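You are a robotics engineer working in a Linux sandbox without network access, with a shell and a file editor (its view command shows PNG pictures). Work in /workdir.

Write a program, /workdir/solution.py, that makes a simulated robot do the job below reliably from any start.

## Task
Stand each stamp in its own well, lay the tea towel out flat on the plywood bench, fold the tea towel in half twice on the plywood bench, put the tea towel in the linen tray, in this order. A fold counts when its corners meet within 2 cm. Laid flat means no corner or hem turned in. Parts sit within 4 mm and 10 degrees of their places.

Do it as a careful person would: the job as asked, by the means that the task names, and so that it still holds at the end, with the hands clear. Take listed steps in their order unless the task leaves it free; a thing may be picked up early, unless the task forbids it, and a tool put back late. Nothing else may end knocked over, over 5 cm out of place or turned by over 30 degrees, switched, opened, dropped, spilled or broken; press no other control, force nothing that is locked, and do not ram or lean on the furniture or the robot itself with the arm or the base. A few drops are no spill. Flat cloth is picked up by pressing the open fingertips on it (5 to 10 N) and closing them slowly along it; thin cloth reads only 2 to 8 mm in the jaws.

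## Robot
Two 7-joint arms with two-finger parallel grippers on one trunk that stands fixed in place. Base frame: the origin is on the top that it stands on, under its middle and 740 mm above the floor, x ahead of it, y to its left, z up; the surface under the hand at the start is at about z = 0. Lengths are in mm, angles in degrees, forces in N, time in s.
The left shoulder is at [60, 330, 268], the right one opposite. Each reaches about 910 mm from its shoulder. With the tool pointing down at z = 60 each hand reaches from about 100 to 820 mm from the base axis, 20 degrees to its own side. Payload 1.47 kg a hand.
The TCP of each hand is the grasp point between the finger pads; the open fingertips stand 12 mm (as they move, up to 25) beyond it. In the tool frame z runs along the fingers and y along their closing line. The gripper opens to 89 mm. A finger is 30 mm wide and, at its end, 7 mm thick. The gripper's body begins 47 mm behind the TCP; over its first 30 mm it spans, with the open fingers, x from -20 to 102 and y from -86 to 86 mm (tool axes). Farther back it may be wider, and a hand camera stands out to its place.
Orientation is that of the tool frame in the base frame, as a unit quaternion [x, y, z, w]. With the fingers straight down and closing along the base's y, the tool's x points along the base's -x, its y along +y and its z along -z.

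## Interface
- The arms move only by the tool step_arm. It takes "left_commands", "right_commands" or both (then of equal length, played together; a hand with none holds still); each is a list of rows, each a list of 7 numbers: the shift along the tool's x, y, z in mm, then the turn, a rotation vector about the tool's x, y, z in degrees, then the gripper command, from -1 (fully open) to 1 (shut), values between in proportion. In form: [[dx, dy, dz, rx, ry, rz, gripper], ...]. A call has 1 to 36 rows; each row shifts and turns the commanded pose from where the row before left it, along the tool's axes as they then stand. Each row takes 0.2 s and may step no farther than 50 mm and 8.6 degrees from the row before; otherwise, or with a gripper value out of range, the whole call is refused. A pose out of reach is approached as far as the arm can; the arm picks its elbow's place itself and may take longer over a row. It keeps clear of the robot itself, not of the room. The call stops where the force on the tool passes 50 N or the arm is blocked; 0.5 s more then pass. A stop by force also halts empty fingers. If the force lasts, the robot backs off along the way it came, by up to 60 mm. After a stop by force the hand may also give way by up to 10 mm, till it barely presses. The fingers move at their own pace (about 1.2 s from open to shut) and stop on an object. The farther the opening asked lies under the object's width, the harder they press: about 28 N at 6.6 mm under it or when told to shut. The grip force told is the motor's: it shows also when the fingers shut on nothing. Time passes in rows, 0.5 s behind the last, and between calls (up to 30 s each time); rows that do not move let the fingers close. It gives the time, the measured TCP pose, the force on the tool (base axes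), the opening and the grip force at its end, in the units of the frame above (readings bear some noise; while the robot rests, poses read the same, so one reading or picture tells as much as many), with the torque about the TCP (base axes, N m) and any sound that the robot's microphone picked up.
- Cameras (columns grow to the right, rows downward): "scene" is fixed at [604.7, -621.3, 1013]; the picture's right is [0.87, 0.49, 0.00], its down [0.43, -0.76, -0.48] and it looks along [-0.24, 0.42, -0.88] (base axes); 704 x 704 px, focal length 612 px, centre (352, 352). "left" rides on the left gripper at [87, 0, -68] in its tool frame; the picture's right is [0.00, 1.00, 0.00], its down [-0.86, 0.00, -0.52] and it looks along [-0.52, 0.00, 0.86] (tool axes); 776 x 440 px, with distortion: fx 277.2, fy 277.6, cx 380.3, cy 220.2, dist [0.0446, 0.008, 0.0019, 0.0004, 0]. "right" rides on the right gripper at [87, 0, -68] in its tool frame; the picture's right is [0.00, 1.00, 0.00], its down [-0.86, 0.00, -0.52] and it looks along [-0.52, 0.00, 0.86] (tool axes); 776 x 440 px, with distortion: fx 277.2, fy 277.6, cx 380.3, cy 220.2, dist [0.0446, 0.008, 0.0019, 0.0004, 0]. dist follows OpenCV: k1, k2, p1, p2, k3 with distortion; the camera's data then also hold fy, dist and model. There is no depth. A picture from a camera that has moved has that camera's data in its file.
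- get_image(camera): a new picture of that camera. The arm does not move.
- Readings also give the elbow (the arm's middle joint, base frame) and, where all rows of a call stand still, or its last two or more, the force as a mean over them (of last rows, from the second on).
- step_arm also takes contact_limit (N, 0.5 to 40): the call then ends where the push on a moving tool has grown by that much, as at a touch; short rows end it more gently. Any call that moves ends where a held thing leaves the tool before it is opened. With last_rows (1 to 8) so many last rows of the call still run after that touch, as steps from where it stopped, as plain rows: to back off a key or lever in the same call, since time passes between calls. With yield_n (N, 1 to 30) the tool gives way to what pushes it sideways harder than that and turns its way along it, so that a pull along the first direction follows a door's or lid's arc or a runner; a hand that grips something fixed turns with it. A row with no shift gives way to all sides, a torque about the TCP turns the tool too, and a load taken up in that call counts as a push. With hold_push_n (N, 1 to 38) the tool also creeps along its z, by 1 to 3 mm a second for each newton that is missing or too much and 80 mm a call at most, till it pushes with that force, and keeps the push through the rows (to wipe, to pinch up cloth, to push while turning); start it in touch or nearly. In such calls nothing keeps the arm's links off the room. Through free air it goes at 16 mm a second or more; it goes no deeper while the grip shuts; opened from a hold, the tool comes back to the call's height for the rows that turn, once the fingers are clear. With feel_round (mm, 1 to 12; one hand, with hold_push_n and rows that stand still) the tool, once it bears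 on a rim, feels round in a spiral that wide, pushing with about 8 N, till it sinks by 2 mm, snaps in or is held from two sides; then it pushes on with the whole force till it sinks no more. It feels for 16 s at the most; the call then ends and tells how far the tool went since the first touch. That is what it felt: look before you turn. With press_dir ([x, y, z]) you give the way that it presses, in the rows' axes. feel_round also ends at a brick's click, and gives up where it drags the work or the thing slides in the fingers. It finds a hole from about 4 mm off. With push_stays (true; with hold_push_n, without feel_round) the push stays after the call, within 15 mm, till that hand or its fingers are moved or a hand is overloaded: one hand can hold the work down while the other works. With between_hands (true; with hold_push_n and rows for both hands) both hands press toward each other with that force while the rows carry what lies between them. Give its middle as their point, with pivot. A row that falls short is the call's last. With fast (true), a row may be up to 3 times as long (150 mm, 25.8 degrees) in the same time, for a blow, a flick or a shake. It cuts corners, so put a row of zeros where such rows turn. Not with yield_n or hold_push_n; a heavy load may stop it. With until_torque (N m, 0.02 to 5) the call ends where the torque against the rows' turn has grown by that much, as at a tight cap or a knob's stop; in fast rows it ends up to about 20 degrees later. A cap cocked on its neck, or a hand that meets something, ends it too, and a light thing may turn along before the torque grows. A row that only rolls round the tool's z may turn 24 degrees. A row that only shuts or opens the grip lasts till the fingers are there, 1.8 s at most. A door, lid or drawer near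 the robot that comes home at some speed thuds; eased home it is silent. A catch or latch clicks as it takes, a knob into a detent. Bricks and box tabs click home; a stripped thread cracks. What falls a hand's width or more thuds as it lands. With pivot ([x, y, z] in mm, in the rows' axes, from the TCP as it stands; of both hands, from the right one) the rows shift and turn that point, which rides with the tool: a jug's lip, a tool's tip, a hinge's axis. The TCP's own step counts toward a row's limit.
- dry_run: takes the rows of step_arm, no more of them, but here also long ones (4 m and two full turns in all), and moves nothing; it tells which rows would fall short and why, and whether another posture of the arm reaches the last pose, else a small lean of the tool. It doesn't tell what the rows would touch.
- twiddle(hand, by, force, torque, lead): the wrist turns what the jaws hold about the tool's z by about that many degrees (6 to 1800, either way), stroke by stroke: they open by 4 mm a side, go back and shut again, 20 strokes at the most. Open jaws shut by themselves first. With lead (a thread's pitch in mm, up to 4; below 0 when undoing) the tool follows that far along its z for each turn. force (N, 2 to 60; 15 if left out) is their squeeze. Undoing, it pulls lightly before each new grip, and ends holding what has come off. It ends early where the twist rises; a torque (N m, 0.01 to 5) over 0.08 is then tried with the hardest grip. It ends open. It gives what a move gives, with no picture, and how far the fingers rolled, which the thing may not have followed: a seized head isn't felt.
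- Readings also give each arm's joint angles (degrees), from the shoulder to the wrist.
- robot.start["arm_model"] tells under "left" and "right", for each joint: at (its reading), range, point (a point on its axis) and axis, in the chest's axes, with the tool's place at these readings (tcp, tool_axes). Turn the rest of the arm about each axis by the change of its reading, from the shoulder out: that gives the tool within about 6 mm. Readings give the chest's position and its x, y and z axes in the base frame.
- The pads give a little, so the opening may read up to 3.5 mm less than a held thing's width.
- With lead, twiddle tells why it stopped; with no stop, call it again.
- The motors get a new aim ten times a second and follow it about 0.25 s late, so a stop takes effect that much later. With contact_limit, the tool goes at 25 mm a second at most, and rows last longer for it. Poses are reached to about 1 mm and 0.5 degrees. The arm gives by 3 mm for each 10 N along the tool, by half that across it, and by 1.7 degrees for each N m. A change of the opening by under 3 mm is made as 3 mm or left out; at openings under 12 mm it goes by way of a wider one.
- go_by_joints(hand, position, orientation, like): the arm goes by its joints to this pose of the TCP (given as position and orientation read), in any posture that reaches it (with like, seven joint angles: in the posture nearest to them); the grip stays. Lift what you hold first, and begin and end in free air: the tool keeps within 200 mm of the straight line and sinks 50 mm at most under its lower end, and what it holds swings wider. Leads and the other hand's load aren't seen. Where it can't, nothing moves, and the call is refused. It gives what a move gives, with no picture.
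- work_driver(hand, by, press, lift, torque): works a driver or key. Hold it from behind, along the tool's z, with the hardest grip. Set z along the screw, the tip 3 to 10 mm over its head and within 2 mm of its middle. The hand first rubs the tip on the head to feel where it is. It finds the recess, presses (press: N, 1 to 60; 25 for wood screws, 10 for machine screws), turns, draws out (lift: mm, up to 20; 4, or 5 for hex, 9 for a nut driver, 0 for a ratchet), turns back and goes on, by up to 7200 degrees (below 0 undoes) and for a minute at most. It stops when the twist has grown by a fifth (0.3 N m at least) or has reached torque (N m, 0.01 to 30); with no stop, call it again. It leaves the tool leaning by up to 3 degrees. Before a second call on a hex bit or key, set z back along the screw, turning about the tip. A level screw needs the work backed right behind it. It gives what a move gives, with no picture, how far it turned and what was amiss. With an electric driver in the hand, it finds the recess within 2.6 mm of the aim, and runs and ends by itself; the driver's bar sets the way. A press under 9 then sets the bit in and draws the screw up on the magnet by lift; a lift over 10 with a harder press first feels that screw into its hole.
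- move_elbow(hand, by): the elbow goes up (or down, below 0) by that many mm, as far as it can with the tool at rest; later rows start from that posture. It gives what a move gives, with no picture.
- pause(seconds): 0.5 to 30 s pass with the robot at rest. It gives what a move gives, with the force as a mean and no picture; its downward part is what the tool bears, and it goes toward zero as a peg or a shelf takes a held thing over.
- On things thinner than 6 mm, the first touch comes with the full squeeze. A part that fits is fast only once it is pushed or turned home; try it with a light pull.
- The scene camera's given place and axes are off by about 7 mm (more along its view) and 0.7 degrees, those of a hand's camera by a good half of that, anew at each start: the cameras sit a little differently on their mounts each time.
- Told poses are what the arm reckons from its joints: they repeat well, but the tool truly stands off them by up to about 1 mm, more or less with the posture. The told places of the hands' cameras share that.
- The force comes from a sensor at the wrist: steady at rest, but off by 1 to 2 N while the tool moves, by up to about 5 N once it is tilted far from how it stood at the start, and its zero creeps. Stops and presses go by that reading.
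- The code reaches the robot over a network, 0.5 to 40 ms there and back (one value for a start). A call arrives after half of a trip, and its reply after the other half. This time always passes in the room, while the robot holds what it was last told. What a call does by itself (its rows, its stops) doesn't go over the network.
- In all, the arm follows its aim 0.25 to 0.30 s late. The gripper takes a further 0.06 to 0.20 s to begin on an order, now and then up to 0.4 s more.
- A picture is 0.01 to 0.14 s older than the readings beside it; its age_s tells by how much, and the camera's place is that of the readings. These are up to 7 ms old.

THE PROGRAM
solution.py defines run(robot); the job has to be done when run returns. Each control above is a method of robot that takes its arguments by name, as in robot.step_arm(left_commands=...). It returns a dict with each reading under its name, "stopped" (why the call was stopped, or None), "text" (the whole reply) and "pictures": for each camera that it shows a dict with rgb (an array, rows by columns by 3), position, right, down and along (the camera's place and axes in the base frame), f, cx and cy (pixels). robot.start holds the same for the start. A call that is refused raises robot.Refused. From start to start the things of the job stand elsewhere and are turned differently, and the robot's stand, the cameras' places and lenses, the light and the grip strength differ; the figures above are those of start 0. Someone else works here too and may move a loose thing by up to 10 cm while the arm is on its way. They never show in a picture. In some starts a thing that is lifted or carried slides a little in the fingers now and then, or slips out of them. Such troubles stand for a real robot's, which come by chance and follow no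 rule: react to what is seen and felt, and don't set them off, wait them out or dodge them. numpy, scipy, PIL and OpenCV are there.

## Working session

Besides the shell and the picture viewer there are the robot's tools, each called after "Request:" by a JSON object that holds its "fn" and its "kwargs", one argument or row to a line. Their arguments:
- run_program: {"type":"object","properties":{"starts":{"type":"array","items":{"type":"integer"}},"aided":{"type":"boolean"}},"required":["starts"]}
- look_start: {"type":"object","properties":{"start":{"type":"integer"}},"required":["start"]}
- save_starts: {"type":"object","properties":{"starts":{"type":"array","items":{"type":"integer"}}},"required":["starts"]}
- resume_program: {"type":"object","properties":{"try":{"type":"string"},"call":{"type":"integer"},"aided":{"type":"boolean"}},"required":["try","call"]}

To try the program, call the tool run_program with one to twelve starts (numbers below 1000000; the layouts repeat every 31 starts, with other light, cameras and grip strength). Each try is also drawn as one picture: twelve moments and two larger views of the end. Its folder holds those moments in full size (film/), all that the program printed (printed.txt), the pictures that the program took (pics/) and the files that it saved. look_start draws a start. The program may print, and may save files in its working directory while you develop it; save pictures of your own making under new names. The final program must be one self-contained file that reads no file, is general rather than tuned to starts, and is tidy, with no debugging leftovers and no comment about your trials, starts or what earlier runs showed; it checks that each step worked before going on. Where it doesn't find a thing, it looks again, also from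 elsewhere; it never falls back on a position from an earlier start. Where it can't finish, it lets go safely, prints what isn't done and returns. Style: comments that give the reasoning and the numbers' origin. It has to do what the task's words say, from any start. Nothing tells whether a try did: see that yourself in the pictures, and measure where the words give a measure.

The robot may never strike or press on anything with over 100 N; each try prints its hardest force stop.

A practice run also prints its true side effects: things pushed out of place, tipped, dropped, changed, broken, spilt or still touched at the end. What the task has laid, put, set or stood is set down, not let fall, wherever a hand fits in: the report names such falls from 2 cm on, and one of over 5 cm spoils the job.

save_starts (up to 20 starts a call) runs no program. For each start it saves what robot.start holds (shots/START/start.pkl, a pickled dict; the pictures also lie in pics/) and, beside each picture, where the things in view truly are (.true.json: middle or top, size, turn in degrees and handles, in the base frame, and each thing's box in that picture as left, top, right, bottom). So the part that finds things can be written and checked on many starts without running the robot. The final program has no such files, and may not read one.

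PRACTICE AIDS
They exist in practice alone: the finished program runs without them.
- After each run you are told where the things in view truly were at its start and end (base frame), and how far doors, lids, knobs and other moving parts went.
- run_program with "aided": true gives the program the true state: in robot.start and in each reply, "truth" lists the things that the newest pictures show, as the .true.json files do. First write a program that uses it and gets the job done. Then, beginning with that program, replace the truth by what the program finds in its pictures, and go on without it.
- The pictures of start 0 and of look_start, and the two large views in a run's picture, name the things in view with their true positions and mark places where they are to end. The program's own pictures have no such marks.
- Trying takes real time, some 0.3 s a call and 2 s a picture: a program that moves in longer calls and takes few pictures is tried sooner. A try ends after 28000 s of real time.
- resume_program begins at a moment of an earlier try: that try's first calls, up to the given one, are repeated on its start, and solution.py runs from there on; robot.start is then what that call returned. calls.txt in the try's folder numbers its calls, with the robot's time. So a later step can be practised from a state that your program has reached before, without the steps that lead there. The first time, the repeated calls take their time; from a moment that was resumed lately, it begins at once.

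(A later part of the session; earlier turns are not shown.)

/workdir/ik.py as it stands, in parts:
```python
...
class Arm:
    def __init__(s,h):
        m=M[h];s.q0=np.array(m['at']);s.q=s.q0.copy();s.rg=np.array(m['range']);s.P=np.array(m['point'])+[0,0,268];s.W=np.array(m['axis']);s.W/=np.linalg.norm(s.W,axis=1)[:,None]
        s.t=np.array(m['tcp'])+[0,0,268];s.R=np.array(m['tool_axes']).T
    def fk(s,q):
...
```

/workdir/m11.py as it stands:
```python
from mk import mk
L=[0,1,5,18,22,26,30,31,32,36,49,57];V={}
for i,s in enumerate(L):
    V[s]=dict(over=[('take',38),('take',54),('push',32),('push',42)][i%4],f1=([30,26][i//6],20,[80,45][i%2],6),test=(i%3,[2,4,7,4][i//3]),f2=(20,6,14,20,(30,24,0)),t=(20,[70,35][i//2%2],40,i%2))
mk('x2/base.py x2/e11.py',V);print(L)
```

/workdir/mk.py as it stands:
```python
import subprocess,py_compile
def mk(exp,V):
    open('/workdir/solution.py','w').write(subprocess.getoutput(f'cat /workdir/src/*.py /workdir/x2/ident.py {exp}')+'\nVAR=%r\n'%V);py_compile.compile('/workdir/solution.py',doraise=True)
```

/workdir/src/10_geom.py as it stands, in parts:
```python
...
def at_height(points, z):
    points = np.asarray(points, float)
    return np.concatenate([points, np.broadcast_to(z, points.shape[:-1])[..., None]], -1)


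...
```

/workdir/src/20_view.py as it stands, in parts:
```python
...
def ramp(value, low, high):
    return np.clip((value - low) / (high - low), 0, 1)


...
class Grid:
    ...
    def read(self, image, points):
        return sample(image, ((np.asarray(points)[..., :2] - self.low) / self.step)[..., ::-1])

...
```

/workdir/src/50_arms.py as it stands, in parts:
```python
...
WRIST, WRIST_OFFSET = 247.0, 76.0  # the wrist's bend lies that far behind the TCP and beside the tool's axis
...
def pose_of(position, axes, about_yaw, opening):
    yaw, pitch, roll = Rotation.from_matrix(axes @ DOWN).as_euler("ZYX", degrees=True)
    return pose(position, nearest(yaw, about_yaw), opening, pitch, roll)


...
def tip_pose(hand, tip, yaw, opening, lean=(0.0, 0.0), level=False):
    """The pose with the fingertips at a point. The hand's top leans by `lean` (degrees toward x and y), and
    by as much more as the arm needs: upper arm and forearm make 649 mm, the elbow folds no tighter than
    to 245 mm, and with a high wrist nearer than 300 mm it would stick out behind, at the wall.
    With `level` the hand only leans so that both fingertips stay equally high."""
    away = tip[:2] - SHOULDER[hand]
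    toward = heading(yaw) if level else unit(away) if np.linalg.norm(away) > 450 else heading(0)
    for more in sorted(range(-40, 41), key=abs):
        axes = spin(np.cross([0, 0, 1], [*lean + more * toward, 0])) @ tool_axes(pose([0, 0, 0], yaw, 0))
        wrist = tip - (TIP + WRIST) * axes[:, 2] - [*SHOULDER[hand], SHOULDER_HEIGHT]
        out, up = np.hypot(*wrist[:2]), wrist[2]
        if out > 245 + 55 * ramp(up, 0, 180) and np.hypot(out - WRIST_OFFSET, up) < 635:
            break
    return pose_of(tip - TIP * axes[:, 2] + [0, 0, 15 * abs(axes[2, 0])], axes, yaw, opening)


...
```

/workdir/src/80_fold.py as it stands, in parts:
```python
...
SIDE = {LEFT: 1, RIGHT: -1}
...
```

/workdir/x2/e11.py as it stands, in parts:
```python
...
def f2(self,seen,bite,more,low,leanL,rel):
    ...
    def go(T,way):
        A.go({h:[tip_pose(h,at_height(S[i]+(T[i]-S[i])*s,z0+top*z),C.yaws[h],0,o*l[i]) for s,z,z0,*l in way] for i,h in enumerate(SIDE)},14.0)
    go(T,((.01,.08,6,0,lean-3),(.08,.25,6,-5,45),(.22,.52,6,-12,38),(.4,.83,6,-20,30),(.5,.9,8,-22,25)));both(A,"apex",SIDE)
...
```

```bash
cd /workdir && sed -i "s/s.t=np.array(m\['tcp'\])/s.rg[3,0]=19;s.t=np.array(m['tcp'])/" ik.py && python f3.py 0,1,18,7,12,20,27,17,3,24 | cut -c1-230
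```

```text
start 0
   BAD slide {'right': ([540, -81, 250, -186, 4, -3], [58, 20], [38, 65, -103, 20, 89, 131, 20], [296, -208, 402])}
start 1
   BAD F2 {'right': ([679, 167, 49, -179, 22, 3], [13, 0], [46, 81, -18, 20, 0, 66, 45], [275, -124, 263])}
   BAD slide {'right': ([530, -132, 274, -190, 9, -7], [6, 0], [78, 92, -132, 107, 89, 124, -15], [158, -50, 291])}
start 18
   BAD F2 {'left': ([391, 14, 96, -360, 0, -25], [2, 0], [98, -2, -60, 142, 38, 28, -174], [102, 307, 561])}
   BAD F2 {'right': ([579, 124, 45, -179, 4, 16], [12, 0], [49, 78, -14, 20, 0, 91, 44], [264, -114, 278])}
   BAD slide {'right': ([522, -34, 237, -185, 1, 0], [49, 17], [43, 66, -102, 20, 89, 131, 24], [287, -185, 394])}
   BAD park {'left': ([393, -105, 218, -192, 0, 0], [5, 1], [48, 58, 23, 27, 160, -94, -134], [228, 111, 380])}
start 7
   BAD F2 {'left': ([490, -207, 7, -360, -1, 12], [4, 0], [56, 75, -6, 27, -2, 85, -125], [229, 86, 288])}
   BAD F2 {'left': ([490, -207, 7, -360, -1, 12], [4, 0], [56, 76, -7, 27, -1, 85, -125], [229, 86, 288])}
   BAD T {'left': ([559, -422, 31, -175, 22, 39], [27, 1], [53, 84, 5, 28, 0, 23, 49], [233, 89, 243])}
   BAD T {'left': ([571, -421, 14, -175, 22, 39], [54, 2], [50, 84, 6, 28, 0, 23, 47], [242, 96, 243])}
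   BAD T {'left': ([570, -424, 17, -175, 22, 39], [56, 2], [50, 84, 6, 28, 0, 23, 47], [242, 96, 243])}
   BAD T {'left': ([568, -402, 44, -175, 22, 39], [3, 0], [52, 85, 7, 25, 0, 24, 47], [233, 90, 236])}
   BAD park {'left': ([471, -22, 241, -211, -7, -14], [160, 34], [90, 96, -129, 54, 80, 127, -38], [96, 34, 266])}
start 12
   BAD F2 {'right': ([579, 112, 44, -179, 3, 17], [28, 2], [48, 79, -14, 20, 0, 94, 44], [268, -117, 272])}
   BAD slide {'right': ([522, -42, 237, -185, 0, 0], [50, 17], [42, 66, -103, 20, 89, 132, 24], [288, -187, 394])}
start 20
start 27
   BAD F2 {'right': ([679, 195, 35, -180, 25, 0], [2, 0], [48, 82, -19, 20, 1, 59, 48], [270, -119, 254])}
   BAD slide {'right': ([530, -117, 274, -191, 10, -9], [50, 11], [82, 94, -131, 102, 90, 123, -15], [139, -43, 278])}
   BAD T {'left': ([555, -310, 14, -204, 5, 39], [3, 0], [37, 84, 25, 26, 14, 55, 3], [281, 132, 250])}
   BAD T {'left': ([554, -313, 17, -204, 5, 39], [4, 0], [35, 85, 37, 26, 1, 55, 7], [283, 134, 250])}
   BAD T {'left': ([555, -310, 22, -204, 5, 39], [2, 0], [34, 84, 37, 26, 0, 55, 7], [285, 135, 252])}
start 17
   BAD F2 {'left': ([490, -207, 7, -360, -1, 12], [4, 0], [56, 75, -6, 27, -2, 85, -125], [229, 86, 288])}
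   BAD F2 {'left': ([490, -207, 7, -360, -1, 12], [4, 0], [56, 76, -7, 27, -1, 85, -125], [229, 86, 288])}
   BAD T {'left': ([532, -423, 15, -181, 20, 40], [44, 4], [55, 92, 13, 20, 0, 29, 40], [213, 82, 206])}
   BAD T {'left': ([531, -427, 17, -181, 20, 40], [52, 4], [56, 92, 12, 20, 0, 29, 40], [210, 80, 206])}
   BAD T {'left': ([531, -404, 44, -181, 20, 40], [7, 1], [62, 89, -41, 20, 66, 36, 26], [226, 85, 230])}
start 3
start 24
```

```bash
cd /workdir && python - <<'E'
s=open('src/50_arms.py').read()
old=s[s.index("        out, up = np.hypot(*wrist[:2]), wrist[2]"):s.index("            break\n    return pose_of(tip")]
new='''        along = wrist @ axes[:, 2]
        stretch = np.hypot(np.sqrt(wrist @ wrist - along ** 2) - WRIST_OFFSET, along)
        if np.hypot(*wrist[:2]) > 245 + 55 * ramp(wrist[2], 0, 180) and stretch < 635:
'''
open('src/50_arms.py','w').write(s.replace(old,new))
E
python m11.py; python f3.py 0,1,5,18,22,26,30,12,27 | cut -c1-230
```

```text
[0, 1, 5, 18, 22, 26, 30, 31, 32, 36, 49, 57]
start 0
   BAD slide {'right': ([540, -81, 250, -186, 4, -3], [57, 19], [38, 65, -103, 20, 89, 131, 20], [296, -208, 402])}
start 1
start 5
   BAD slide {'right': ([540, -81, 250, -186, 4, -3], [57, 19], [38, 65, -103, 20, 89, 131, 20], [296, -208, 402])}
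start 18
   BAD F2 {'left': ([391, 14, 96, -360, 0, -25], [2, 0], [98, -2, -60, 142, 38, 28, -174], [102, 307, 561])}
   BAD F2 {'right': ([579, 124, 45, -179, 4, 16], [12, 0], [49, 78, -14, 20, 0, 91, 44], [264, -114, 278])}
   BAD slide {'right': ([522, -34, 237, -185, 1, 0], [49, 17], [43, 66, -102, 20, 89, 131, 24], [287, -185, 394])}
   BAD park {'left': ([393, -105, 218, -192, 0, 0], [5, 1], [48, 58, 23, 27, 160, -94, -134], [228, 111, 380])}
start 22
start 26
   BAD slide {'right': ([540, -81, 250, -186, 4, -3], [57, 19], [38, 65, -103, 20, 89, 131, 20], [296, -208, 402])}
start 30
start 12
   BAD slide {'right': ([522, -42, 237, -185, 0, 0], [50, 17], [42, 66, -103, 20, 89, 132, 23], [288, -187, 394])}
start 27
   BAD T {'right': ([318, -322, 245, -143, 46, -22], [0, 0], [-20, -47, -20, 158, 34, 78, -90], [-115, -283, 503])}
   BAD T {'left': ([555, -310, 14, -204, 5, 39], [3, 0], [37, 84, 25, 26, 14, 55, 3], [281, 132, 250])}
   BAD T {'left': ([554, -313, 17, -204, 5, 39], [4, 0], [35, 85, 37, 26, 1, 55, 7], [283, 134, 250])}
   BAD T {'left': ([555, -310, 22, -204, 5, 39], [2, 0], [34, 84, 37, 26, 0, 55, 7], [285, 135, 252])}
```

```bash
cd /workdir && python - <<'E'
s=open('x2/e11.py').read()
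s=s.replace("A.go({h:[tip_pose(h,at_height(S[i]+(T[i]-S[i])*s,z0+top*z),C.yaws[h],0,o*l[i]) for s,z,z0,*l in way] for i,h in enumerate(SIDE)},14.0)",
"A.go({h:[tip_pose(h,at_height(S[i]+(T[i]-S[i])*s+[0,24*i*s],z0+top*z),C.yaws[h],0,o*l[i])-[0,24*i*s,0,0,0,0,0] for s,z,z0,*l in way] for i,h in enumerate(SIDE)},14.0)")
open('x2/e11.py','w').write(s)
E
python m11.py; python f3.py 0,1,18 | cut -c1-230
```

```text
[0, 1, 5, 18, 22, 26, 30, 31, 32, 36, 49, 57]
start 0
start 1
start 18
   BAD F2 {'left': ([391, 14, 96, -360, 0, -25], [2, 0], [98, -2, -60, 142, 38, 28, -174], [102, 307, 561])}
   BAD park {'left': ([393, -105, 218, -192, 0, 0], [5, 1], [48, 58, 23, 27, 160, -94, -134], [228, 111, 380])}
```

Request:
{"fn": "run_program", "kwargs": {
  "starts": [0,1,5,18,22,26,30,31,32,36,49,57],
  "aided": true
}}

```text
start 0: the program ran to its end; ended at 330 s after 156 calls; force stops 0; side effects: none; picture: runs/026_start0/film.png
truly, at the start (base frame, mm): round stamp middle [555.0, 492.0, 13.0], turned -3.0 degrees; square stamp middle [431.0, 268.0, 35.0], turned 16.0 degrees; triangle stamp middle [526.0, 335.0, 35.0], turned 90.0 degrees; hexagon stamp middle [458.0, 161.0, 26.0], turned 83.0 degrees; oblong stamp middle [484.0, 322.0, 35.0], turned 167.0 degrees; oval stamp middle [491.0, 250.0, 35.0], turned -142.0 degrees; diamond stamp middle [548.0, 260.0, 35.0], turned 2.0 degrees; pentagon stamp middle [474.0, 449.0, 26.0], turned -82.0 degrees; tea towel middle [419.0, -66.0, 10.0], its own corners [[573.0, -75.0, 1.0], [534.0, 15.0, 29.0], [273.0, -16.0, 1.0], [298.0, -122.0, 1.0]], 41% lying open; plywood bench top [186.0, -40.0, 0.0], turned 90.0 degrees; linen tray top [386.0, -426.0, 4.0], turned 111.0 degrees; stamp board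 middle [406.0, 305.0, 5.0], turned 90.0 degrees; stamp holder middle [336.0, 305.0, 18.0], turned 90.0 degrees
truly, at the end (base frame, mm): round stamp middle [555.0, 492.0, 13.0], turned -3.0 degrees; square stamp middle [431.0, 268.0, 35.0], turned 16.0 degrees; triangle stamp middle [526.0, 335.0, 35.0], turned 90.0 degrees; hexagon stamp middle [457.0, 160.0, 26.0], turned 80.0 degrees; oblong stamp middle [484.0, 322.0, 35.0], turned 167.0 degrees; oval stamp middle [491.0, 250.0, 35.0], turned -142.0 degrees; diamond stamp middle [548.0, 260.0, 35.0], turned 2.0 degrees; pentagon stamp middle [474.0, 449.0, 26.0], turned -82.0 degrees; tea towel middle [381.0, -406.0, 10.0], its own corners [[458.0, -307.0, 24.0], [451.0, -309.0, 30.0], [426.0, -330.0, 5.0], [444.0, -311.0, 13.0]], 26% lying open; plywood bench top [186.0, -40.0, 0.0], turned 90.0 degrees; linen tray top [386.0, -426.0, 4.0], turned 111.0 degrees; stamp holder middle [336.0, 305.0, 18.0], turned 90.0 degrees; stamp board middle [406.0, 305.0, 5.0], turned 90.0 degrees; linen tray middle [386.0, -426.0, 13.0], turned 111.0 degrees
truly, parts that move: brown carton back bottom flap turns from 90 (shut) to 0 (open) degrees: 0 at the start, 0 to 0 on the way, 0 at the end; brown carton left bottom flap turns from 90 (shut) to 0 (open) degrees: 0 at the start, 0 to 0 on the way, 0 at the end; brown carton front bottom flap turns from 90 (shut) to 0 (open) degrees: 0 at the start, 0 to 0 on the way, 0 at the end; brown carton back wall turns from 90 (shut) to 0 (open) degrees: 178 at the start, 178 to 178 on the way, 178 at the end; brown carton left wall turns from 90 (shut) to 0 (open) degrees: 2 at the start, 2 to 2 on the way, 2 at the end; brown carton right bottom flap turns from 90 (shut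) to 0 (open) degrees: -0 at the start, -0 to -0 on the way, -0 at the end
EXP flat ('take', 38) 1 [[-25,68,1],[-31,-239,1],[-447,101,16],[-458,-206,15]] [307, 307]
EXP out [[29,88,-9],[28,-219,-22],[-396,111,16],[-397,-199,15]] [307, 310]
EXP face l 1.6 [[0,0,-25]]
EXP face r 2.0 [[4,-1,-22]]
EXP back [[16,111,-13],[10,-199,-5],[-308,84,183],[-310,-210,181]] [294, 310]
EXP F1 [[26,105,-4],[39,100,-38],[23,-202,-16],[22,-210,-18]] [9, 40]
EXP spine [[25,104,-3],[39,99,-38],[21,-203,-13],[21,-211,-16]] [9, 41]
EXP face r 2.9 [[1,-1,-19],[-3,0,-23]]
EXP F2 [[40,106,-18],[38,104,-2],[25,104,-12],[41,99,-40]] 49
EXP face l 5.2 [[17,1,-31],[12,2,-32],[-23,0,-5],[0,0,-29]]
EXP face r 5.6 []
EXP T [[-146,-307,24],[-153,-309,30],[-160,-311,13],[-178,-330,5]] 43

start 1: the program ran to its end; ended at 273 s after 129 calls; force stops 0; side effects: none; picture: runs/026_start1/film.png
truly, at the start (base frame, mm): round stamp middle [518.0, 496.0, 26.0], turned 115.0 degrees; square stamp middle [490.0, 279.0, 35.0], turned 107.0 degrees; triangle stamp middle [576.0, 385.0, 35.0], turned 90.0 degrees; hexagon stamp middle [581.0, 265.0, 35.0], turned 90.0 degrees; oblong stamp middle [505.0, 363.0, 35.0], turned 14.0 degrees; oval stamp middle [557.0, 205.0, 26.0], turned -67.0 degrees; diamond stamp middle [581.0, 325.0, 35.0], turned 90.0 degrees; pentagon stamp middle [483.0, 435.0, 35.0], turned -127.0 degrees; tea towel middle [384.0, 16.0, 12.0], its own corners [[527.0, 66.0, 1.0], [458.0, 139.0, 35.0], [224.0, 19.0, 1.0], [292.0, -79.0, 1.0]], 40% lying open; plywood bench top [236.0, 10.0, 0.0], turned 90.0 degrees; linen tray top [459.0, -359.0, 4.0], turned 115.0 degrees; stamp holder middle [386.0, 355.0, 18.0], turned 90.0 degrees; stamp board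 middle [456.0, 355.0, 5.0], turned 90.0 degrees
truly, at the end (base frame, mm): round stamp middle [518.0, 496.0, 26.0], turned 115.0 degrees; square stamp middle [490.0, 279.0, 35.0], turned 107.0 degrees; triangle stamp middle [576.0, 385.0, 35.0], turned 90.0 degrees; hexagon stamp middle [581.0, 265.0, 35.0], turned 90.0 degrees; oblong stamp middle [505.0, 363.0, 35.0], turned 14.0 degrees; oval stamp middle [557.0, 205.0, 26.0], turned -67.0 degrees; diamond stamp middle [581.0, 325.0, 35.0], turned 90.0 degrees; pentagon stamp middle [483.0, 435.0, 35.0], turned -127.0 degrees; tea towel middle [521.0, -48.0, 3.0], its own corners [[630.0, 105.0, 5.0], [634.0, 102.0, 1.0], [622.0, -209.0, 1.0], [601.0, -201.0, 4.0]], 50% lying open; plywood bench top [236.0, 10.0, 0.0], turned 90.0 degrees; linen tray top [459.0, -359.0, 4.0], turned 115.0 degrees; linen tray middle [459.0, -359.0, 13.0], turned 115.0 degrees; brown carton left bottom flap middle [421.0, -105.0, -260.0], turned to 0.0 degrees (shut 90.0, open 0.0); crayon box middle [393.0, -278.0, -252.0], turned 92.0 degrees; brown carton front bottom flap middle [425.0, -75.0, -266.0], turned to 0.0 degrees (shut 90.0, open 0.0); googly eye box middle [396.0, -372.0, -248.0], turned 88.0 degrees
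truly, parts that move: brown carton back bottom flap turns from 90 (shut) to 0 (open) degrees: 0 at the start, 0 to 0 on the way, 0 at the end; brown carton right bottom flap turns from 90 (shut) to 0 (open) degrees: -0 at the start, -0 to -0 on the way, -0 at the end; brown carton left bottom flap turns from 90 (shut) to 0 (open) degrees: 0 at the start, 0 to 0 on the way, 0 at the end; brown carton back wall turns from 90 (shut) to 0 (open) degrees: 178 at the start, 178 to 178 on the way, 178 at the end; brown carton left wall turns from 90 (shut) to 0 (open) degrees: 2 at the start, 2 to 2 on the way, 2 at the end; brown carton front bottom flap turns from 90 (shut) to 0 (open) degrees: 0 at the start, 0 to 0 on the way, 0 at the end
EXP flat ('take', 54) 1 [[-39,154,4],[-56,-151,1],[-473,145,11],[-485,-151,15]] [296, 305]
EXP out [[29,144,-21],[32,-161,-27],[-404,113,11],[-395,-189,13]] [302, 305]
EXP face l 2.0 [[5,0,-22]]
EXP face r 2.0 [[8,0,-18]]
EXP back [[-36,123,1],[-38,-181,2],[-303,135,182],[-301,-149,182]] [284, 304]
EXP F1 [[-23,109,3],[-17,106,1],[-38,-198,4],[-16,-205,3]] [7, 23]
EXP slid-40 f2 [[-60,110,4],[-56,108,1],[-69,-196,5],[-46,-202,3]] [5, 23]
EXP slid40 f2 [[-20,108,5],[-16,106,1],[-39,-197,4],[-17,-202,5]] [6, 22]
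EXP spine [[-27,105,5],[-23,102,1],[-51,-203,3],[-28,-210,1]] [6, 24]
EXP face r 0.0 [[-54,14,-19]]
EXP trouble F2 corner not held

start 5: the program ran to its end; ended at 373 s after 188 calls; force stops 0; side effects: none; picture: runs/026_start5/film.png
truly, at the start (base frame, mm): round stamp middle [561.0, 356.0, 35.0], turned 11.0 degrees; square stamp middle [461.0, 275.0, 35.0], turned 90.0 degrees; triangle stamp middle [439.0, 337.0, 35.0], turned -145.0 degrees; hexagon stamp middle [531.0, 215.0, 35.0], turned 90.0 degrees; oblong stamp middle [443.0, 382.0, 35.0], turned -92.0 degrees; oval stamp middle [483.0, 209.0, 35.0], turned -147.0 degrees; diamond stamp middle [531.0, 275.0, 35.0], turned 90.0 degrees; pentagon stamp middle [413.0, 486.0, 11.0], turned 14.0 degrees; tea towel middle [413.0, -81.0, 12.0], its own corners [[562.0, -60.0, 1.0], [517.0, 16.0, 30.0], [260.0, -38.0, 1.0], [300.0, -143.0, 1.0]], 42% lying open; linen tray top [386.0, -414.0, 4.0], turned 78.0 degrees; stamp board middle [406.0, 305.0, 5.0], turned 90.0 degrees; stamp holder middle [336.0, 305.0, 18.0], turned 90.0 degrees; linen tray middle [386.0, -414.0, 13.0], turned 78.0 degrees
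truly, at the end (base frame, mm): round stamp middle [561.0, 356.0, 35.0], turned 11.0 degrees; square stamp middle [461.0, 275.0, 35.0], turned 90.0 degrees; triangle stamp middle [439.0, 337.0, 35.0], turned -145.0 degrees; hexagon stamp middle [531.0, 215.0, 35.0], turned 90.0 degrees; oblong stamp middle [443.0, 382.0, 35.0], turned -92.0 degrees; oval stamp middle [483.0, 209.0, 35.0], turned -147.0 degrees; diamond stamp middle [531.0, 275.0, 35.0], turned 90.0 degrees; pentagon stamp middle [413.0, 486.0, 11.0], turned 14.0 degrees; tea towel middle [394.0, -420.0, 9.0], its own corners [[507.0, -362.0, 14.0], [504.0, -356.0, 5.0], [511.0, -364.0, 16.0], [488.0, -351.0, 20.0]], 27% lying open; plywood bench top [186.0, -40.0, 0.0], turned 90.0 degrees; linen tray top [386.0, -414.0, 4.0], turned 78.0 degrees; stamp holder middle [336.0, 305.0, 18.0], turned 90.0 degrees; stamp board middle [406.0, 305.0, 5.0], turned 90.0 degrees; linen tray middle [386.0, -414.0, 13.0], turned 78.0 degrees
truly, parts that move: brown carton left bottom flap turns from 90 (shut) to 0 (open) degrees: 0 at the start, 0 to 0 on the way, 0 at the end; brown carton front bottom flap turns from 90 (shut) to 0 (open) degrees: 0 at the start, 0 to 0 on the way, 0 at the end; brown carton back bottom flap turns from 90 (shut) to 0 (open) degrees: 0 at the start, 0 to 0 on the way, 0 at the end; brown carton left wall turns from 90 (shut) to 0 (open) degrees: 2 at the start, 2 to 2 on the way, 2 at the end; brown carton right bottom flap turns from 90 (shut) to 0 (open) degrees: -0 at the start, -0 to -0 on the way, -0 at the end
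EXP flat ('push', 32) 1 [[-30,151,7],[-18,-157,1],[-447,99,12],[-453,-198,1]] [297, 308]
EXP out [[32,129,-26],[28,-177,-21],[-389,101,12],[-409,-195,1]] [296, 306]
EXP face l 1.9 [[8,-1,-19]]
EXP face r 1.9 [[1,0,-24]]
EXP back [[4,104,-2],[4,-197,0],[-305,117,184],[-307,-172,183]] [289, 301]
EXP F1 [[8,131,-3],[10,126,9],[41,-177,-33],[22,-182,-10]] [13, 23]
EXP spine [[4,129,0],[6,124,8],[36,-181,-28],[17,-185,-4]] [9, 24]
EXP face r 2.4 [[12,0,-18],[-8,0,-25]]
EXP F2 [[-6,142,6],[9,135,9],[7,131,-1],[11,125,7]] 24
EXP slid-40 f2 [[-25,145,5],[-10,138,10],[-10,135,1],[-6,129,9]] 25
EXP slid40 f2 [[-2,144,6],[18,134,7],[11,133,-6],[16,128,4]] 24
EXP face l 3.1 [[-7,0,-13],[-13,-1,-18],[-1,0,-15],[-24,3,-27]]
EXP face r 4.1 []
EXP T [[-119,-351,20],[-103,-356,5],[-100,-362,14],[-96,-364,16]] 26

start 18: the program ran to its end; ended at 201 s after 91 calls; force stops 1, the hardest at 50 N; side effects: none; picture: runs/026_start18/film.png
truly, at the start (base frame, mm): round stamp middle [497.0, 478.0, 35.0], turned -24.0 degrees; square stamp middle [417.0, 257.0, 35.0], turned -81.0 degrees; triangle stamp middle [476.0, 385.0, 35.0], turned 90.0 degrees; hexagon stamp middle [497.0, 199.0, 26.0], turned 132.0 degrees; oblong stamp middle [406.0, 374.0, 35.0], turned 170.0 degrees; oval stamp middle [397.0, 210.0, 26.0], turned 91.0 degrees; diamond stamp middle [476.0, 287.0, 35.0], turned -119.0 degrees; pentagon stamp middle [409.0, 447.0, 35.0], turned 90.0 degrees; tea towel middle [305.0, -7.0, 13.0], its own corners [[455.0, -4.0, 1.0], [418.0, 79.0, 29.0], [155.0, 42.0, 1.0], [188.0, -67.0, 1.0]], 40% lying open; plywood bench top [136.0, 10.0, 0.0], turned 90.0 degrees; linen tray top [315.0, -377.0, 4.0], turned 101.0 degrees; stamp holder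 middle [286.0, 355.0, 18.0], turned 90.0 degrees; stamp board middle [356.0, 355.0, 5.0], turned 90.0 degrees
truly, at the end (base frame, mm): round stamp middle [497.0, 479.0, 35.0], turned -24.0 degrees; square stamp middle [417.0, 258.0, 35.0], turned -80.0 degrees; triangle stamp middle [475.0, 386.0, 35.0], turned 90.0 degrees; hexagon stamp middle [549.0, 247.0, 11.0], turned 126.0 degrees; oblong stamp middle [406.0, 375.0, 35.0], turned 170.0 degrees; oval stamp middle [397.0, 210.0, 26.0], turned 91.0 degrees; diamond stamp middle [476.0, 288.0, 35.0], turned -119.0 degrees; pentagon stamp middle [409.0, 448.0, 35.0], turned 90.0 degrees; tea towel middle [430.0, -38.0, 3.0], its own corners [[526.0, -201.0, 3.0], [526.0, -202.0, 1.0], [548.0, 112.0, 1.0], [536.0, 110.0, 6.0]], 52% lying open; plywood bench top [136.0, 10.0, 0.0], turned 90.0 degrees; linen tray top [315.0, -377.0, 4.0], turned 101.0 degrees; linen tray middle [315.0, -377.0, 13.0], turned 101.0 degrees; stamp board middle [356.0, 356.0, 5.0], turned 90.0 degrees; stamp holder middle [286.0, 355.0, 18.0], turned 90.0 degrees
truly, parts that move: brown carton back bottom flap turns from 90 (shut) to 0 (open) degrees: 0 at the start, 0 to 0 on the way, 0 at the end; brown carton right bottom flap turns from 90 (shut) to 0 (open) degrees: -0 at the start, -0 to -0 on the way, -0 at the end; brown carton left bottom flap turns from 90 (shut) to 0 (open) degrees: 0 at the start, 0 to 0 on the way, 0 at the end; brown carton front bottom flap turns from 90 (shut) to 0 (open) degrees: 0 at the start, 0 to 0 on the way, 0 at the end; brown carton back wall turns from 90 (shut) to 0 (open) degrees: 178 at the start, 178 to 178 on the way, 178 at the end
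EXP flat ('push', 42) 1 [[-29,80,8],[-41,-230,1],[-455,119,16],[-468,-192,15]] [310, 311]
EXP out [[29,101,2],[29,-209,-20],[-399,120,17],[-398,-190,15]] [310, 310]
EXP face l 2.1 [[2,0,-23]]
EXP face r 2.1 [[4,-1,-23]]
EXP back [[-28,121,1],[-30,-190,1],[-308,96,183],[-306,-201,184]] [297, 311]
EXP trouble F1 stopped in row 24 (left hand): the force on the tool passed its limit at 50 N (t

start 22: the program ran to its end; ended at 339 s after 169 calls; force stops 0; side effects: none; picture: runs/026_start22/film.png
truly, at the start (base frame, mm): round stamp middle [581.0, 445.0, 35.0], turned 90.0 degrees; square stamp middle [516.0, 307.0, 35.0], turned -120.0 degrees; triangle stamp middle [576.0, 385.0, 35.0], turned 90.0 degrees; hexagon stamp middle [581.0, 265.0, 35.0], turned 90.0 degrees; oblong stamp middle [484.0, 420.0, 35.0], turned 46.0 degrees; oval stamp middle [545.0, 204.0, 11.0], turned -47.0 degrees; diamond stamp middle [589.0, 200.0, 26.0], turned -133.0 degrees; pentagon stamp middle [508.0, 543.0, 11.0], turned 2.0 degrees; tea towel middle [377.0, -24.0, 10.0], its own corners [[529.0, -21.0, 1.0], [486.0, 59.0, 30.0], [228.0, 20.0, 1.0], [261.0, -89.0, 1.0]], 42% lying open; linen tray top [410.0, -373.0, 4.0], turned 80.0 degrees; stamp holder middle [386.0, 355.0, 18.0], turned 90.0 degrees; stamp board middle [456.0, 355.0, 5.0], turned 90.0 degrees
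truly, at the end (base frame, mm): round stamp middle [581.0, 445.0, 35.0], turned 90.0 degrees; square stamp middle [516.0, 307.0, 35.0], turned -120.0 degrees; triangle stamp middle [576.0, 385.0, 35.0], turned 90.0 degrees; hexagon stamp middle [581.0, 265.0, 35.0], turned 90.0 degrees; oblong stamp middle [484.0, 420.0, 35.0], turned 46.0 degrees; oval stamp middle [545.0, 204.0, 11.0], turned -47.0 degrees; diamond stamp middle [589.0, 200.0, 26.0], turned -133.0 degrees; pentagon stamp middle [508.0, 543.0, 11.0], turned 2.0 degrees; tea towel middle [427.0, -367.0, 10.0], its own corners [[538.0, -307.0, 10.0], [505.0, -298.0, 5.0], [548.0, -335.0, 22.0], [523.0, -300.0, 19.0]], 26% lying open; plywood bench top [236.0, 10.0, 0.0], turned 90.0 degrees; linen tray top [410.0, -373.0, 4.0], turned 81.0 degrees; stamp holder middle [386.0, 355.0, 18.0], turned 90.0 degrees; stamp board middle [456.0, 355.0, 5.0], turned 90.0 degrees; linen tray middle [410.0, -373.0, 13.0], turned 81.0 degrees
truly, parts that move: brown carton back bottom flap turns from 90 (shut) to 0 (open) degrees: 0 at the start, 0 to 0 on the way, 0 at the end; brown carton right bottom flap turns from 90 (shut) to 0 (open) degrees: -0 at the start, -0 to -0 on the way, -0 at the end; brown carton left bottom flap turns from 90 (shut) to 0 (open) degrees: 0 at the start, 0 to 0 on the way, 0 at the end; brown carton back wall turns from 90 (shut) to 0 (open) degrees: 178 at the start, 178 to 178 on the way, 178 at the end; brown carton front bottom flap turns from 90 (shut) to 0 (open) degrees: 0 at the start, 0 to 0 on the way, 0 at the end; brown carton left wall turns from 90 (shut) to 0 (open) degrees: 2 at the start, 2 to 2 on the way, 2 at the end
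EXP flat ('take', 38) 1 [[-32,146,8],[-33,-162,1],[-458,119,17],[-460,-189,15]] [308, 308]
EXP out [[31,126,-18],[28,-181,-19],[-394,103,17],[-398,-207,15]] [307, 310]
EXP face l 2.0 [[6,1,-23]]
EXP face r 1.5 [[1,0,-22]]
EXP back [[13,104,-9],[15,-206,-13],[-305,117,185],[-307,-175,183]] [292, 310]
EXP F1 [[16,118,-15],[25,111,1],[44,-191,-43],[27,-196,-15]] [28, 32]
EXP slid-40 f4 [[-16,119,1],[-13,111,12],[17,-191,-13],[-7,-196,2]] [13, 23]
EXP slid40 f4 [[20,118,-16],[26,111,-2],[46,-191,-45],[29,-195,-16]] [21, 32]
EXP spine [[19,117,-15],[25,110,0],[46,-193,-45],[25,-199,-14]] [21, 34]
EXP face r 3.2 [[-19,0,-3],[-1,0,-30]]
EXP F2 [[14,141,3],[30,133,-21],[26,133,-25],[45,128,-8]] 46
EXP face l 4.3 [[10,1,-19],[-27,0,-15],[25,12,-10],[-8,2,-29]]
EXP face r 5.2 []
EXP T [[-132,-300,19],[-117,-307,10],[-107,-335,22],[-150,-298,5]] 59

start 26: the program ran to its end; ended at 240 s after 103 calls; force stops 1, the hardest at 50 N; side effects: none; picture: runs/026_start26/film.png
truly, at the start (base frame, mm): round stamp middle [558.0, 509.0, 13.0], turned 35.0 degrees; square stamp middle [424.0, 255.0, 35.0], turned -14.0 degrees; triangle stamp middle [552.0, 355.0, 35.0], turned 91.0 degrees; hexagon stamp middle [531.0, 215.0, 35.0], turned 90.0 degrees; oblong stamp middle [431.0, 322.0, 35.0], turned 4.0 degrees; oval stamp middle [451.0, 208.0, 35.0], turned 92.0 degrees; diamond stamp middle [544.0, 151.0, 26.0], turned -143.0 degrees; pentagon stamp middle [452.0, 379.0, 35.0], turned -146.0 degrees; tea towel middle [377.0, -91.0, 10.0], its own corners [[528.0, -85.0, 1.0], [484.0, -12.0, 29.0], [226.0, -45.0, 1.0], [260.0, -155.0, 1.0]], 42% lying open; plywood bench top [186.0, -40.0, 0.0], turned 90.0 degrees; linen tray top [357.0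, -434.0, 4.0], turned 97.0 degrees; stamp board middle [406.0, 305.0, 5.0], turned 90.0 degrees; stamp holder middle [336.0, 305.0, 18.0], turned 90.0 degrees
truly, at the end (base frame, mm): round stamp middle [558.0, 509.0, 13.0], turned 35.0 degrees; square stamp middle [424.0, 255.0, 35.0], turned -14.0 degrees; triangle stamp middle [552.0, 355.0, 35.0], turned 91.0 degrees; hexagon stamp middle [531.0, 215.0, 35.0], turned 90.0 degrees; oblong stamp middle [431.0, 322.0, 35.0], turned 4.0 degrees; oval stamp middle [451.0, 208.0, 35.0], turned 92.0 degrees; diamond stamp middle [583.0, 160.0, 10.0], turned 87.0 degrees; pentagon stamp middle [452.0, 379.0, 35.0], turned -146.0 degrees; tea towel middle [473.0, -52.0, 3.0], its own corners [[597.0, 104.0, 8.0], [571.0, 98.0, 3.0], [563.0, -210.0, 7.0], [576.0, -205.0, 1.0]], 52% lying open; plywood bench top [186.0, -40.0, 0.0], turned 90.0 degrees; linen tray top [357.0, -434.0, 4.0], turned 97.0 degrees; stamp board middle [406.0, 305.0, 5.0], turned 90.0 degrees; linen tray middle [357.0, -434.0, 13.0], turned 97.0 degrees; stamp holder middle [336.0, 305.0, 18.0], turned 90.0 degrees
truly, parts that move: brown carton back bottom flap turns from 90 (shut) to 0 (open) degrees: 0 at the start, 0 to 0 on the way, 0 at the end; brown carton right bottom flap turns from 90 (shut) to 0 (open) degrees: -0 at the start, -0 to -0 on the way, -0 at the end; brown carton left bottom flap turns from 90 (shut) to 0 (open) degrees: 0 at the start, 0 to 0 on the way, 0 at the end; brown carton back wall turns from 90 (shut) to 0 (open) degrees: 178 at the start, 178 to 178 on the way, 178 at the end; brown carton left wall turns from 90 (shut) to 0 (open) degrees: 2 at the start, 2 to 2 on the way, 2 at the end
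EXP flat ('take', 54) 2 [[-32,64,1],[-36,-246,4],[-459,92,1],[-458,-214,17]] [306, 310]
EXP out [[24,83,-17],[31,-225,-17],[-407,101,1],[-392,-206,16]] [307, 308]
EXP face l 1.6 [[1,0,-20]]
EXP face r 2.1 [[6,0,-21]]
EXP back [[-20,101,8],[-26,-207,1],[-310,77,181],[-307,-214,181]] [291, 308]
EXP trouble F1 stopped in row 22 (left hand): the force on the tool passed its limit at 50 N (t

start 30: the program ran to its end; ended at 241 s after 117 calls; force stops 0; side effects: none; picture: runs/026_start30/film.png
truly, at the start (base frame, mm): round stamp middle [549.0, 384.0, 35.0], turned 105.0 degrees; square stamp middle [478.0, 261.0, 35.0], turned -155.0 degrees; triangle stamp middle [576.0, 335.0, 35.0], turned 90.0 degrees; hexagon stamp middle [546.0, 115.0, 13.0], turned -14.0 degrees; oblong stamp middle [513.0, 323.0, 35.0], turned -170.0 degrees; oval stamp middle [471.0, 164.0, 26.0], turned 77.0 degrees; diamond stamp middle [579.0, 251.0, 35.0], turned 57.0 degrees; pentagon stamp middle [491.0, 381.0, 35.0], turned 63.0 degrees; tea towel middle [392.0, -80.0, 11.0], its own corners [[541.0, -60.0, 1.0], [494.0, 16.0, 29.0], [239.0, -47.0, 1.0], [283.0, -151.0, 1.0]], 42% lying open; plywood bench top [236.0, -40.0, 0.0], turned 90.0 degrees; linen tray top [447.0, -416.0, 4.0], turned 101.0 degrees; stamp holder middle [386.0, 305.0, 18.0], turned 90.0 degrees; stamp board middle [456.0, 305.0, 5.0], turned 90.0 degrees
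truly, at the end (base frame, mm): round stamp middle [549.0, 384.0, 35.0], turned 105.0 degrees; square stamp middle [478.0, 261.0, 35.0], turned -155.0 degrees; triangle stamp middle [576.0, 335.0, 35.0], turned 90.0 degrees; hexagon stamp middle [545.0, 116.0, 13.0], turned -16.0 degrees; oblong stamp middle [513.0, 323.0, 35.0], turned -170.0 degrees; oval stamp middle [471.0, 164.0, 26.0], turned 77.0 degrees; diamond stamp middle [579.0, 251.0, 35.0], turned 57.0 degrees; pentagon stamp middle [491.0, 381.0, 35.0], turned 63.0 degrees; tea towel middle [573.0, -117.0, 2.0], its own corners [[678.0, 39.0, 2.0], [666.0, 38.0, -15.0], [674.0, -267.0, -24.0], [663.0, -270.0, -2.0]], 48% lying open; plywood bench top [236.0, -40.0, 0.0], turned 90.0 degrees; linen tray top [446.0, -403.0, 4.0], turned 100.0 degrees; linen tray middle [446.0, -403.0, 13.0], turned 100.0 degrees
truly, parts that move: brown carton back bottom flap turns from 90 (shut) to 0 (open) degrees: 0 at the start, 0 to 0 on the way, 0 at the end; brown carton right bottom flap turns from 90 (shut) to 0 (open) degrees: -0 at the start, -0 to -0 on the way, -0 at the end; brown carton left bottom flap turns from 90 (shut) to 0 (open) degrees: 0 at the start, 0 to 0 on the way, 0 at the end; brown carton front bottom flap turns from 90 (shut) to 0 (open) degrees: 0 at the start, 0 to 0 on the way, 0 at the end; brown carton back wall turns from 90 (shut) to 0 (open) degrees: 178 at the start, 178 to 178 on the way, 178 at the end
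EXP flat ('push', 32) 1 [[-27,91,1],[-28,-221,1],[-444,52,14],[-466,-240,5]] [292, 312]
EXP out [[26,71,-10],[21,-239,-15],[-393,36,14],[-413,-260,5]] [296, 310]
EXP face l 2.0 [[1,0,-22]]
EXP face r 1.7 [[-1,0,-26]]
EXP back [[-7,58,1],[10,-245,5],[-318,65,182],[-319,-236,182]] [301, 303]
EXP F1 [[24,38,3],[20,37,-15],[33,-271,-25],[14,-274,-5]] [21, 21]
EXP trouble F2 spine not held

start 31: the program ran to its end; ended at 260 s after 130 calls; force stops 0; side effects: none; picture: runs/026_start31/film.png
truly, at the start (base frame, mm): round stamp middle [555.0, 492.0, 13.0], turned -3.0 degrees; square stamp middle [431.0, 268.0, 35.0], turned 16.0 degrees; triangle stamp middle [526.0, 335.0, 35.0], turned 90.0 degrees; hexagon stamp middle [458.0, 161.0, 26.0], turned 83.0 degrees; oblong stamp middle [484.0, 322.0, 35.0], turned 167.0 degrees; oval stamp middle [491.0, 250.0, 35.0], turned -142.0 degrees; diamond stamp middle [548.0, 260.0, 35.0], turned 2.0 degrees; pentagon stamp middle [474.0, 450.0, 26.0], turned -82.0 degrees; tea towel middle [419.0, -66.0, 10.0], its own corners [[573.0, -75.0, 1.0], [534.0, 15.0, 29.0], [273.0, -15.0, 1.0], [298.0, -122.0, 1.0]], 41% lying open; plywood bench top [186.0, -40.0, 0.0], turned 90.0 degrees; linen tray top [386.0, -426.0, 4.0], turned 111.0 degrees; stamp board middle [406.0, 305.0, 5.0], turned 90.0 degrees; stamp holder middle [336.0, 305.0, 18.0], turned 90.0 degrees
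truly, at the end (base frame, mm): round stamp middle [555.0, 492.0, 13.0], turned -3.0 degrees; square stamp middle [432.0, 287.0, 35.0], turned 22.0 degrees; triangle stamp middle [520.0, 363.0, 35.0], turned 96.0 degrees; hexagon stamp middle [458.0, 161.0, 26.0], turned 83.0 degrees; oblong stamp middle [480.0, 346.0, 35.0], turned 173.0 degrees; oval stamp middle [494.0, 275.0, 35.0], turned -136.0 degrees; diamond stamp middle [549.0, 291.0, 35.0], turned 7.0 degrees; pentagon stamp middle [466.0, 468.0, 26.0], turned -66.0 degrees; tea towel middle [480.0, -60.0, 2.0], its own corners [[574.0, -225.0, 2.0], [575.0, -222.0, 1.0], [596.0, 91.0, 1.0], [579.0, 87.0, 12.0]], 52% lying open; linen tray top [386.0, -426.0, 4.0], turned 111.0 degrees; linen tray middle [386.0, -426.0, 13.0], turned 111.0 degrees; brown carton left bottom flap middle [371.0, -155.0, -260.0], turned to 0.0 degrees (shut 90.0, open 0.0); brown carton front bottom flap middle [375.0, -125.0, -266.0], turned to 0.0 degrees (shut 90.0, open 0.0); crayon box middle [343.0, -328.0, -252.0], turned 92.0 degrees; brown carton back bottom flap middle [375.0, 25.0, -257.0], turned to 0.0 degrees (shut 90.0, open 0.0); kit goods tray middle [281.0, -375.0, -262.0], turned 90.0 degrees
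truly, parts that move: brown carton back bottom flap turns from 90 (shut) to 0 (open) degrees: 0 at the start, 0 to 0 on the way, 0 at the end; brown carton right bottom flap turns from 90 (shut) to 0 (open) degrees: -0 at the start, -0 to -0 on the way, -0 at the end; brown carton left bottom flap turns from 90 (shut) to 0 (open) degrees: 0 at the start, 0 to 0 on the way, 0 at the end; brown carton front bottom flap turns from 90 (shut) to 0 (open) degrees: 0 at the start, 0 to 0 on the way, 0 at the end; brown carton back wall turns from 90 (shut) to 0 (open) degrees: 178 at the start, 178 to 178 on the way, 178 at the end; brown carton left wall turns from 90 (shut) to 0 (open) degrees: 2 at the start, 2 to 2 on the way, 2 at the end
EXP flat ('push', 42) 1 [[-28,67,10],[-32,-238,1],[-449,105,17],[-459,-205,15]] [305, 310]
EXP out [[27,88,0],[24,-218,-13],[-397,118,17],[-400,-193,15]] [306, 311]
EXP face l 1.7 [[-1,1,-26]]
EXP face r 2.1 [[1,-1,-25]]
EXP back [[-33,124,1],[-29,-187,1],[-317,85,183],[-316,-213,182]] [298, 311]
EXP F1 [[-3,97,1],[-20,93,12],[-17,-213,2],[-24,-217,1]] [8, 20]
EXP slid-40 f7 [[-40,96,1],[-58,93,12],[-54,-213,1],[-62,-217,1]] [8, 21]
EXP slid40 f7 [[-1,95,1],[-19,93,12],[-14,-213,1],[-22,-217,1]] [8, 21]
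EXP spine [[-8,91,1],[-26,87,12],[-29,-223,1],[-34,-226,2]] [5, 21]
EXP face r 0.0 [[-62,12,-18],[-55,11,-15]]
EXP trouble F2 corner not held

start 32: the program ran to its end; ended at 355 s after 172 calls; force stops 0; side effects: none; picture: runs/026_start32/film.png
truly, at the start (base frame, mm): round stamp middle [518.0, 496.0, 26.0], turned 115.0 degrees; square stamp middle [490.0, 279.0, 35.0], turned 107.0 degrees; triangle stamp middle [576.0, 385.0, 35.0], turned 90.0 degrees; hexagon stamp middle [581.0, 265.0, 35.0], turned 90.0 degrees; oblong stamp middle [505.0, 363.0, 35.0], turned 14.0 degrees; oval stamp middle [557.0, 205.0, 26.0], turned -67.0 degrees; diamond stamp middle [581.0, 325.0, 35.0], turned 90.0 degrees; pentagon stamp middle [483.0, 435.0, 35.0], turned -127.0 degrees; tea towel middle [384.0, 16.0, 12.0], its own corners [[527.0, 66.0, 1.0], [458.0, 139.0, 35.0], [224.0, 19.0, 1.0], [292.0, -79.0, 1.0]], 40% lying open; plywood bench top [236.0, 10.0, 0.0], turned 90.0 degrees; linen tray top [459.0, -359.0, 4.0], turned 115.0 degrees; stamp holder middle [386.0, 355.0, 18.0], turned 90.0 degrees; stamp board middle [456.0, 355.0, 5.0], turned 90.0 degrees; linen tray middle [459.0, -359.0, 13.0], turned 115.0 degrees
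truly, at the end (base frame, mm): round stamp middle [518.0, 496.0, 26.0], turned 115.0 degrees; square stamp middle [490.0, 279.0, 35.0], turned 107.0 degrees; triangle stamp middle [576.0, 385.0, 35.0], turned 90.0 degrees; hexagon stamp middle [581.0, 265.0, 35.0], turned 90.0 degrees; oblong stamp middle [505.0, 363.0, 35.0], turned 14.0 degrees; oval stamp middle [557.0, 205.0, 26.0], turned -67.0 degrees; diamond stamp middle [581.0, 325.0, 35.0], turned 90.0 degrees; pentagon stamp middle [483.0, 435.0, 35.0], turned -127.0 degrees; tea towel middle [446.0, -333.0, 18.0], its own corners [[531.0, -219.0, 7.0], [532.0, -219.0, 5.0], [544.0, -220.0, 7.0], [355.0, -345.0, 13.0]], 30% lying open; plywood bench top [236.0, 10.0, 0.0], turned 90.0 degrees; linen tray top [459.0, -355.0, 4.0], turned 114.0 degrees; stamp holder middle [386.0, 355.0, 18.0], turned 90.0 degrees; stamp board middle [456.0, 355.0, 5.0], turned 90.0 degrees; linen tray middle [459.0, -355.0, 13.0], turned 114.0 degrees
truly, parts that move: brown carton back bottom flap turns from 90 (shut) to 0 (open) degrees: 0 at the start, 0 to 0 on the way, 0 at the end; brown carton right bottom flap turns from 90 (shut) to 0 (open) degrees: -0 at the start, -0 to -0 on the way, -0 at the end; brown carton left bottom flap turns from 90 (shut) to 0 (open) degrees: 0 at the start, 0 to 0 on the way, 0 at the end; brown carton back wall turns from 90 (shut) to 0 (open) degrees: 178 at the start, 178 to 178 on the way, 178 at the end; brown carton left wall turns from 90 (shut) to 0 (open) degrees: 2 at the start, 2 to 2 on the way, 2 at the end; brown carton front bottom flap turns from 90 (shut) to 0 (open) degrees: 0 at the start, 0 to 0 on the way, 0 at the end
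EXP flat ('take', 38) 1 [[-37,152,1],[-45,-155,1],[-462,133,16],[-478,-167,6]] [300, 307]
EXP out [[25,143,-6],[24,-162,-15],[-399,116,16],[-406,-186,3]] [302, 305]
EXP face l 2.1 [[0,0,-23]]
EXP face r 1.6 [[0,0,-24]]
EXP back [[-11,136,1],[4,-167,1],[-318,138,182],[-317,-158,180]] [296, 303]
EXP F1 [[17,116,0],[17,114,-11],[26,-195,-9],[8,-195,2]] [11, 19]
EXP spine [[7,109,3],[7,108,0],[20,-203,-3],[-3,-204,3]] [3, 23]
EXP face r 1.6 [[-7,1,-24],[-29,4,-23]]
EXP F2 [[9,109,1],[10,109,-1],[22,104,3],[-98,32,3]] 139
EXP slid-40 f7 [[-27,110,3],[-27,109,1],[-14,103,4],[-135,34,3]] 139
EXP slid40 f7 [[12,109,0],[12,109,-2],[24,102,0],[-96,34,3]] 137
EXP face l 3.7 [[-11,0,-27],[-13,0,-25],[2,1,-19]]
EXP face r 2.3 []
EXP tray touch [array([ 546. , -246.9,   29.7]), array([ 587.8, -335.4,   29.8])]
EXP T [[-123,-219,7],[-122,-219,5],[-110,-220,7],[-299,-345,13]] [2, 12]

start 36: the program ran to its end; ended at 348 s after 166 calls; force stops 0; side effects: none; picture: runs/026_start36/film.png
truly, at the start (base frame, mm): round stamp middle [561.0, 356.0, 35.0], turned 11.0 degrees; square stamp middle [461.0, 275.0, 35.0], turned 90.0 degrees; triangle stamp middle [439.0, 337.0, 35.0], turned -145.0 degrees; hexagon stamp middle [531.0, 215.0, 35.0], turned 90.0 degrees; oblong stamp middle [443.0, 382.0, 35.0], turned -92.0 degrees; oval stamp middle [483.0, 209.0, 35.0], turned -147.0 degrees; diamond stamp middle [531.0, 275.0, 35.0], turned 90.0 degrees; pentagon stamp middle [413.0, 486.0, 11.0], turned 14.0 degrees; tea towel middle [413.0, -81.0, 12.0], its own corners [[562.0, -60.0, 1.0], [517.0, 16.0, 30.0], [260.0, -38.0, 1.0], [300.0, -143.0, 1.0]], 42% lying open; plywood bench top [186.0, -40.0, 0.0], turned 90.0 degrees; linen tray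 top [386.0, -414.0, 4.0], turned 78.0 degrees; stamp holder middle [336.0, 305.0, 18.0], turned 90.0 degrees; stamp board middle [406.0, 305.0, 5.0], turned 90.0 degrees
truly, at the end (base frame, mm): round stamp middle [561.0, 356.0, 35.0], turned 11.0 degrees; square stamp middle [461.0, 275.0, 35.0], turned 90.0 degrees; triangle stamp middle [439.0, 337.0, 35.0], turned -145.0 degrees; hexagon stamp middle [531.0, 215.0, 35.0], turned 90.0 degrees; oblong stamp middle [443.0, 382.0, 35.0], turned -92.0 degrees; oval stamp middle [483.0, 209.0, 35.0], turned -147.0 degrees; diamond stamp middle [531.0, 275.0, 35.0], turned 90.0 degrees; pentagon stamp middle [413.0, 486.0, 11.0], turned 14.0 degrees; tea towel middle [488.0, -84.0, 3.0], its own corners [[593.0, 72.0, 6.0], [598.0, 71.0, 1.0], [595.0, -244.0, 1.0], [571.0, -241.0, 4.0]], 51% lying open; plywood bench top [186.0, -40.0, 0.0], turned 90.0 degrees; linen tray top [386.0, -414.0, 4.0], turned 78.0 degrees; linen tray middle [386.0, -414.0, 13.0], turned 78.0 degrees; brown carton left bottom flap middle [371.0, -155.0, -260.0], turned to 0.0 degrees (shut 90.0, open 0.0); crayon box middle [343.0, -328.0, -252.0], turned 92.0 degrees; brown carton front bottom flap middle [375.0, -125.0, -266.0], turned to 0.0 degrees (shut 90.0, open 0.0); googly eye box middle [346.0, -422.0, -248.0], turned 88.0 degrees
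truly, parts that move: brown carton left bottom flap turns from 90 (shut) to 0 (open) degrees: 0 at the start, 0 to 0 on the way, 0 at the end; brown carton back bottom flap turns from 90 (shut) to 0 (open) degrees: 0 at the start, 0 to 0 on the way, 0 at the end; brown carton right bottom flap turns from 90 (shut) to 0 (open) degrees: -0 at the start, -0 to -0 on the way, -0 at the end; brown carton front bottom flap turns from 90 (shut) to 0 (open) degrees: 0 at the start, 0 to 0 on the way, 0 at the end; brown carton left wall turns from 90 (shut) to 0 (open) degrees: 2 at the start, 2 to 2 on the way, 2 at the end
EXP flat ('take', 54) 3 [[-30,126,3],[-35,-184,1],[-451,106,17],[-459,-203,16]] [309, 310]
EXP out [[25,106,-9],[22,-202,-16],[-400,85,17],[-400,-226,16]] [308, 311]
EXP face l 2.1 [[0,0,-23]]
EXP face r 1.6 [[-1,0,-22]]
EXP back [[-30,96,1],[-18,-215,1],[-319,100,183],[-320,-198,182]] [298, 311]
EXP F1 [[-8,76,6],[-3,74,1],[-19,-237,5],[4,-239,0]] [7, 24]
EXP spine [[-11,72,6],[-6,71,1],[-29,-242,4],[-5,-244,1]] [7, 24]
EXP face r 0.0 [[-29,12,-17],[-54,9,-17]]
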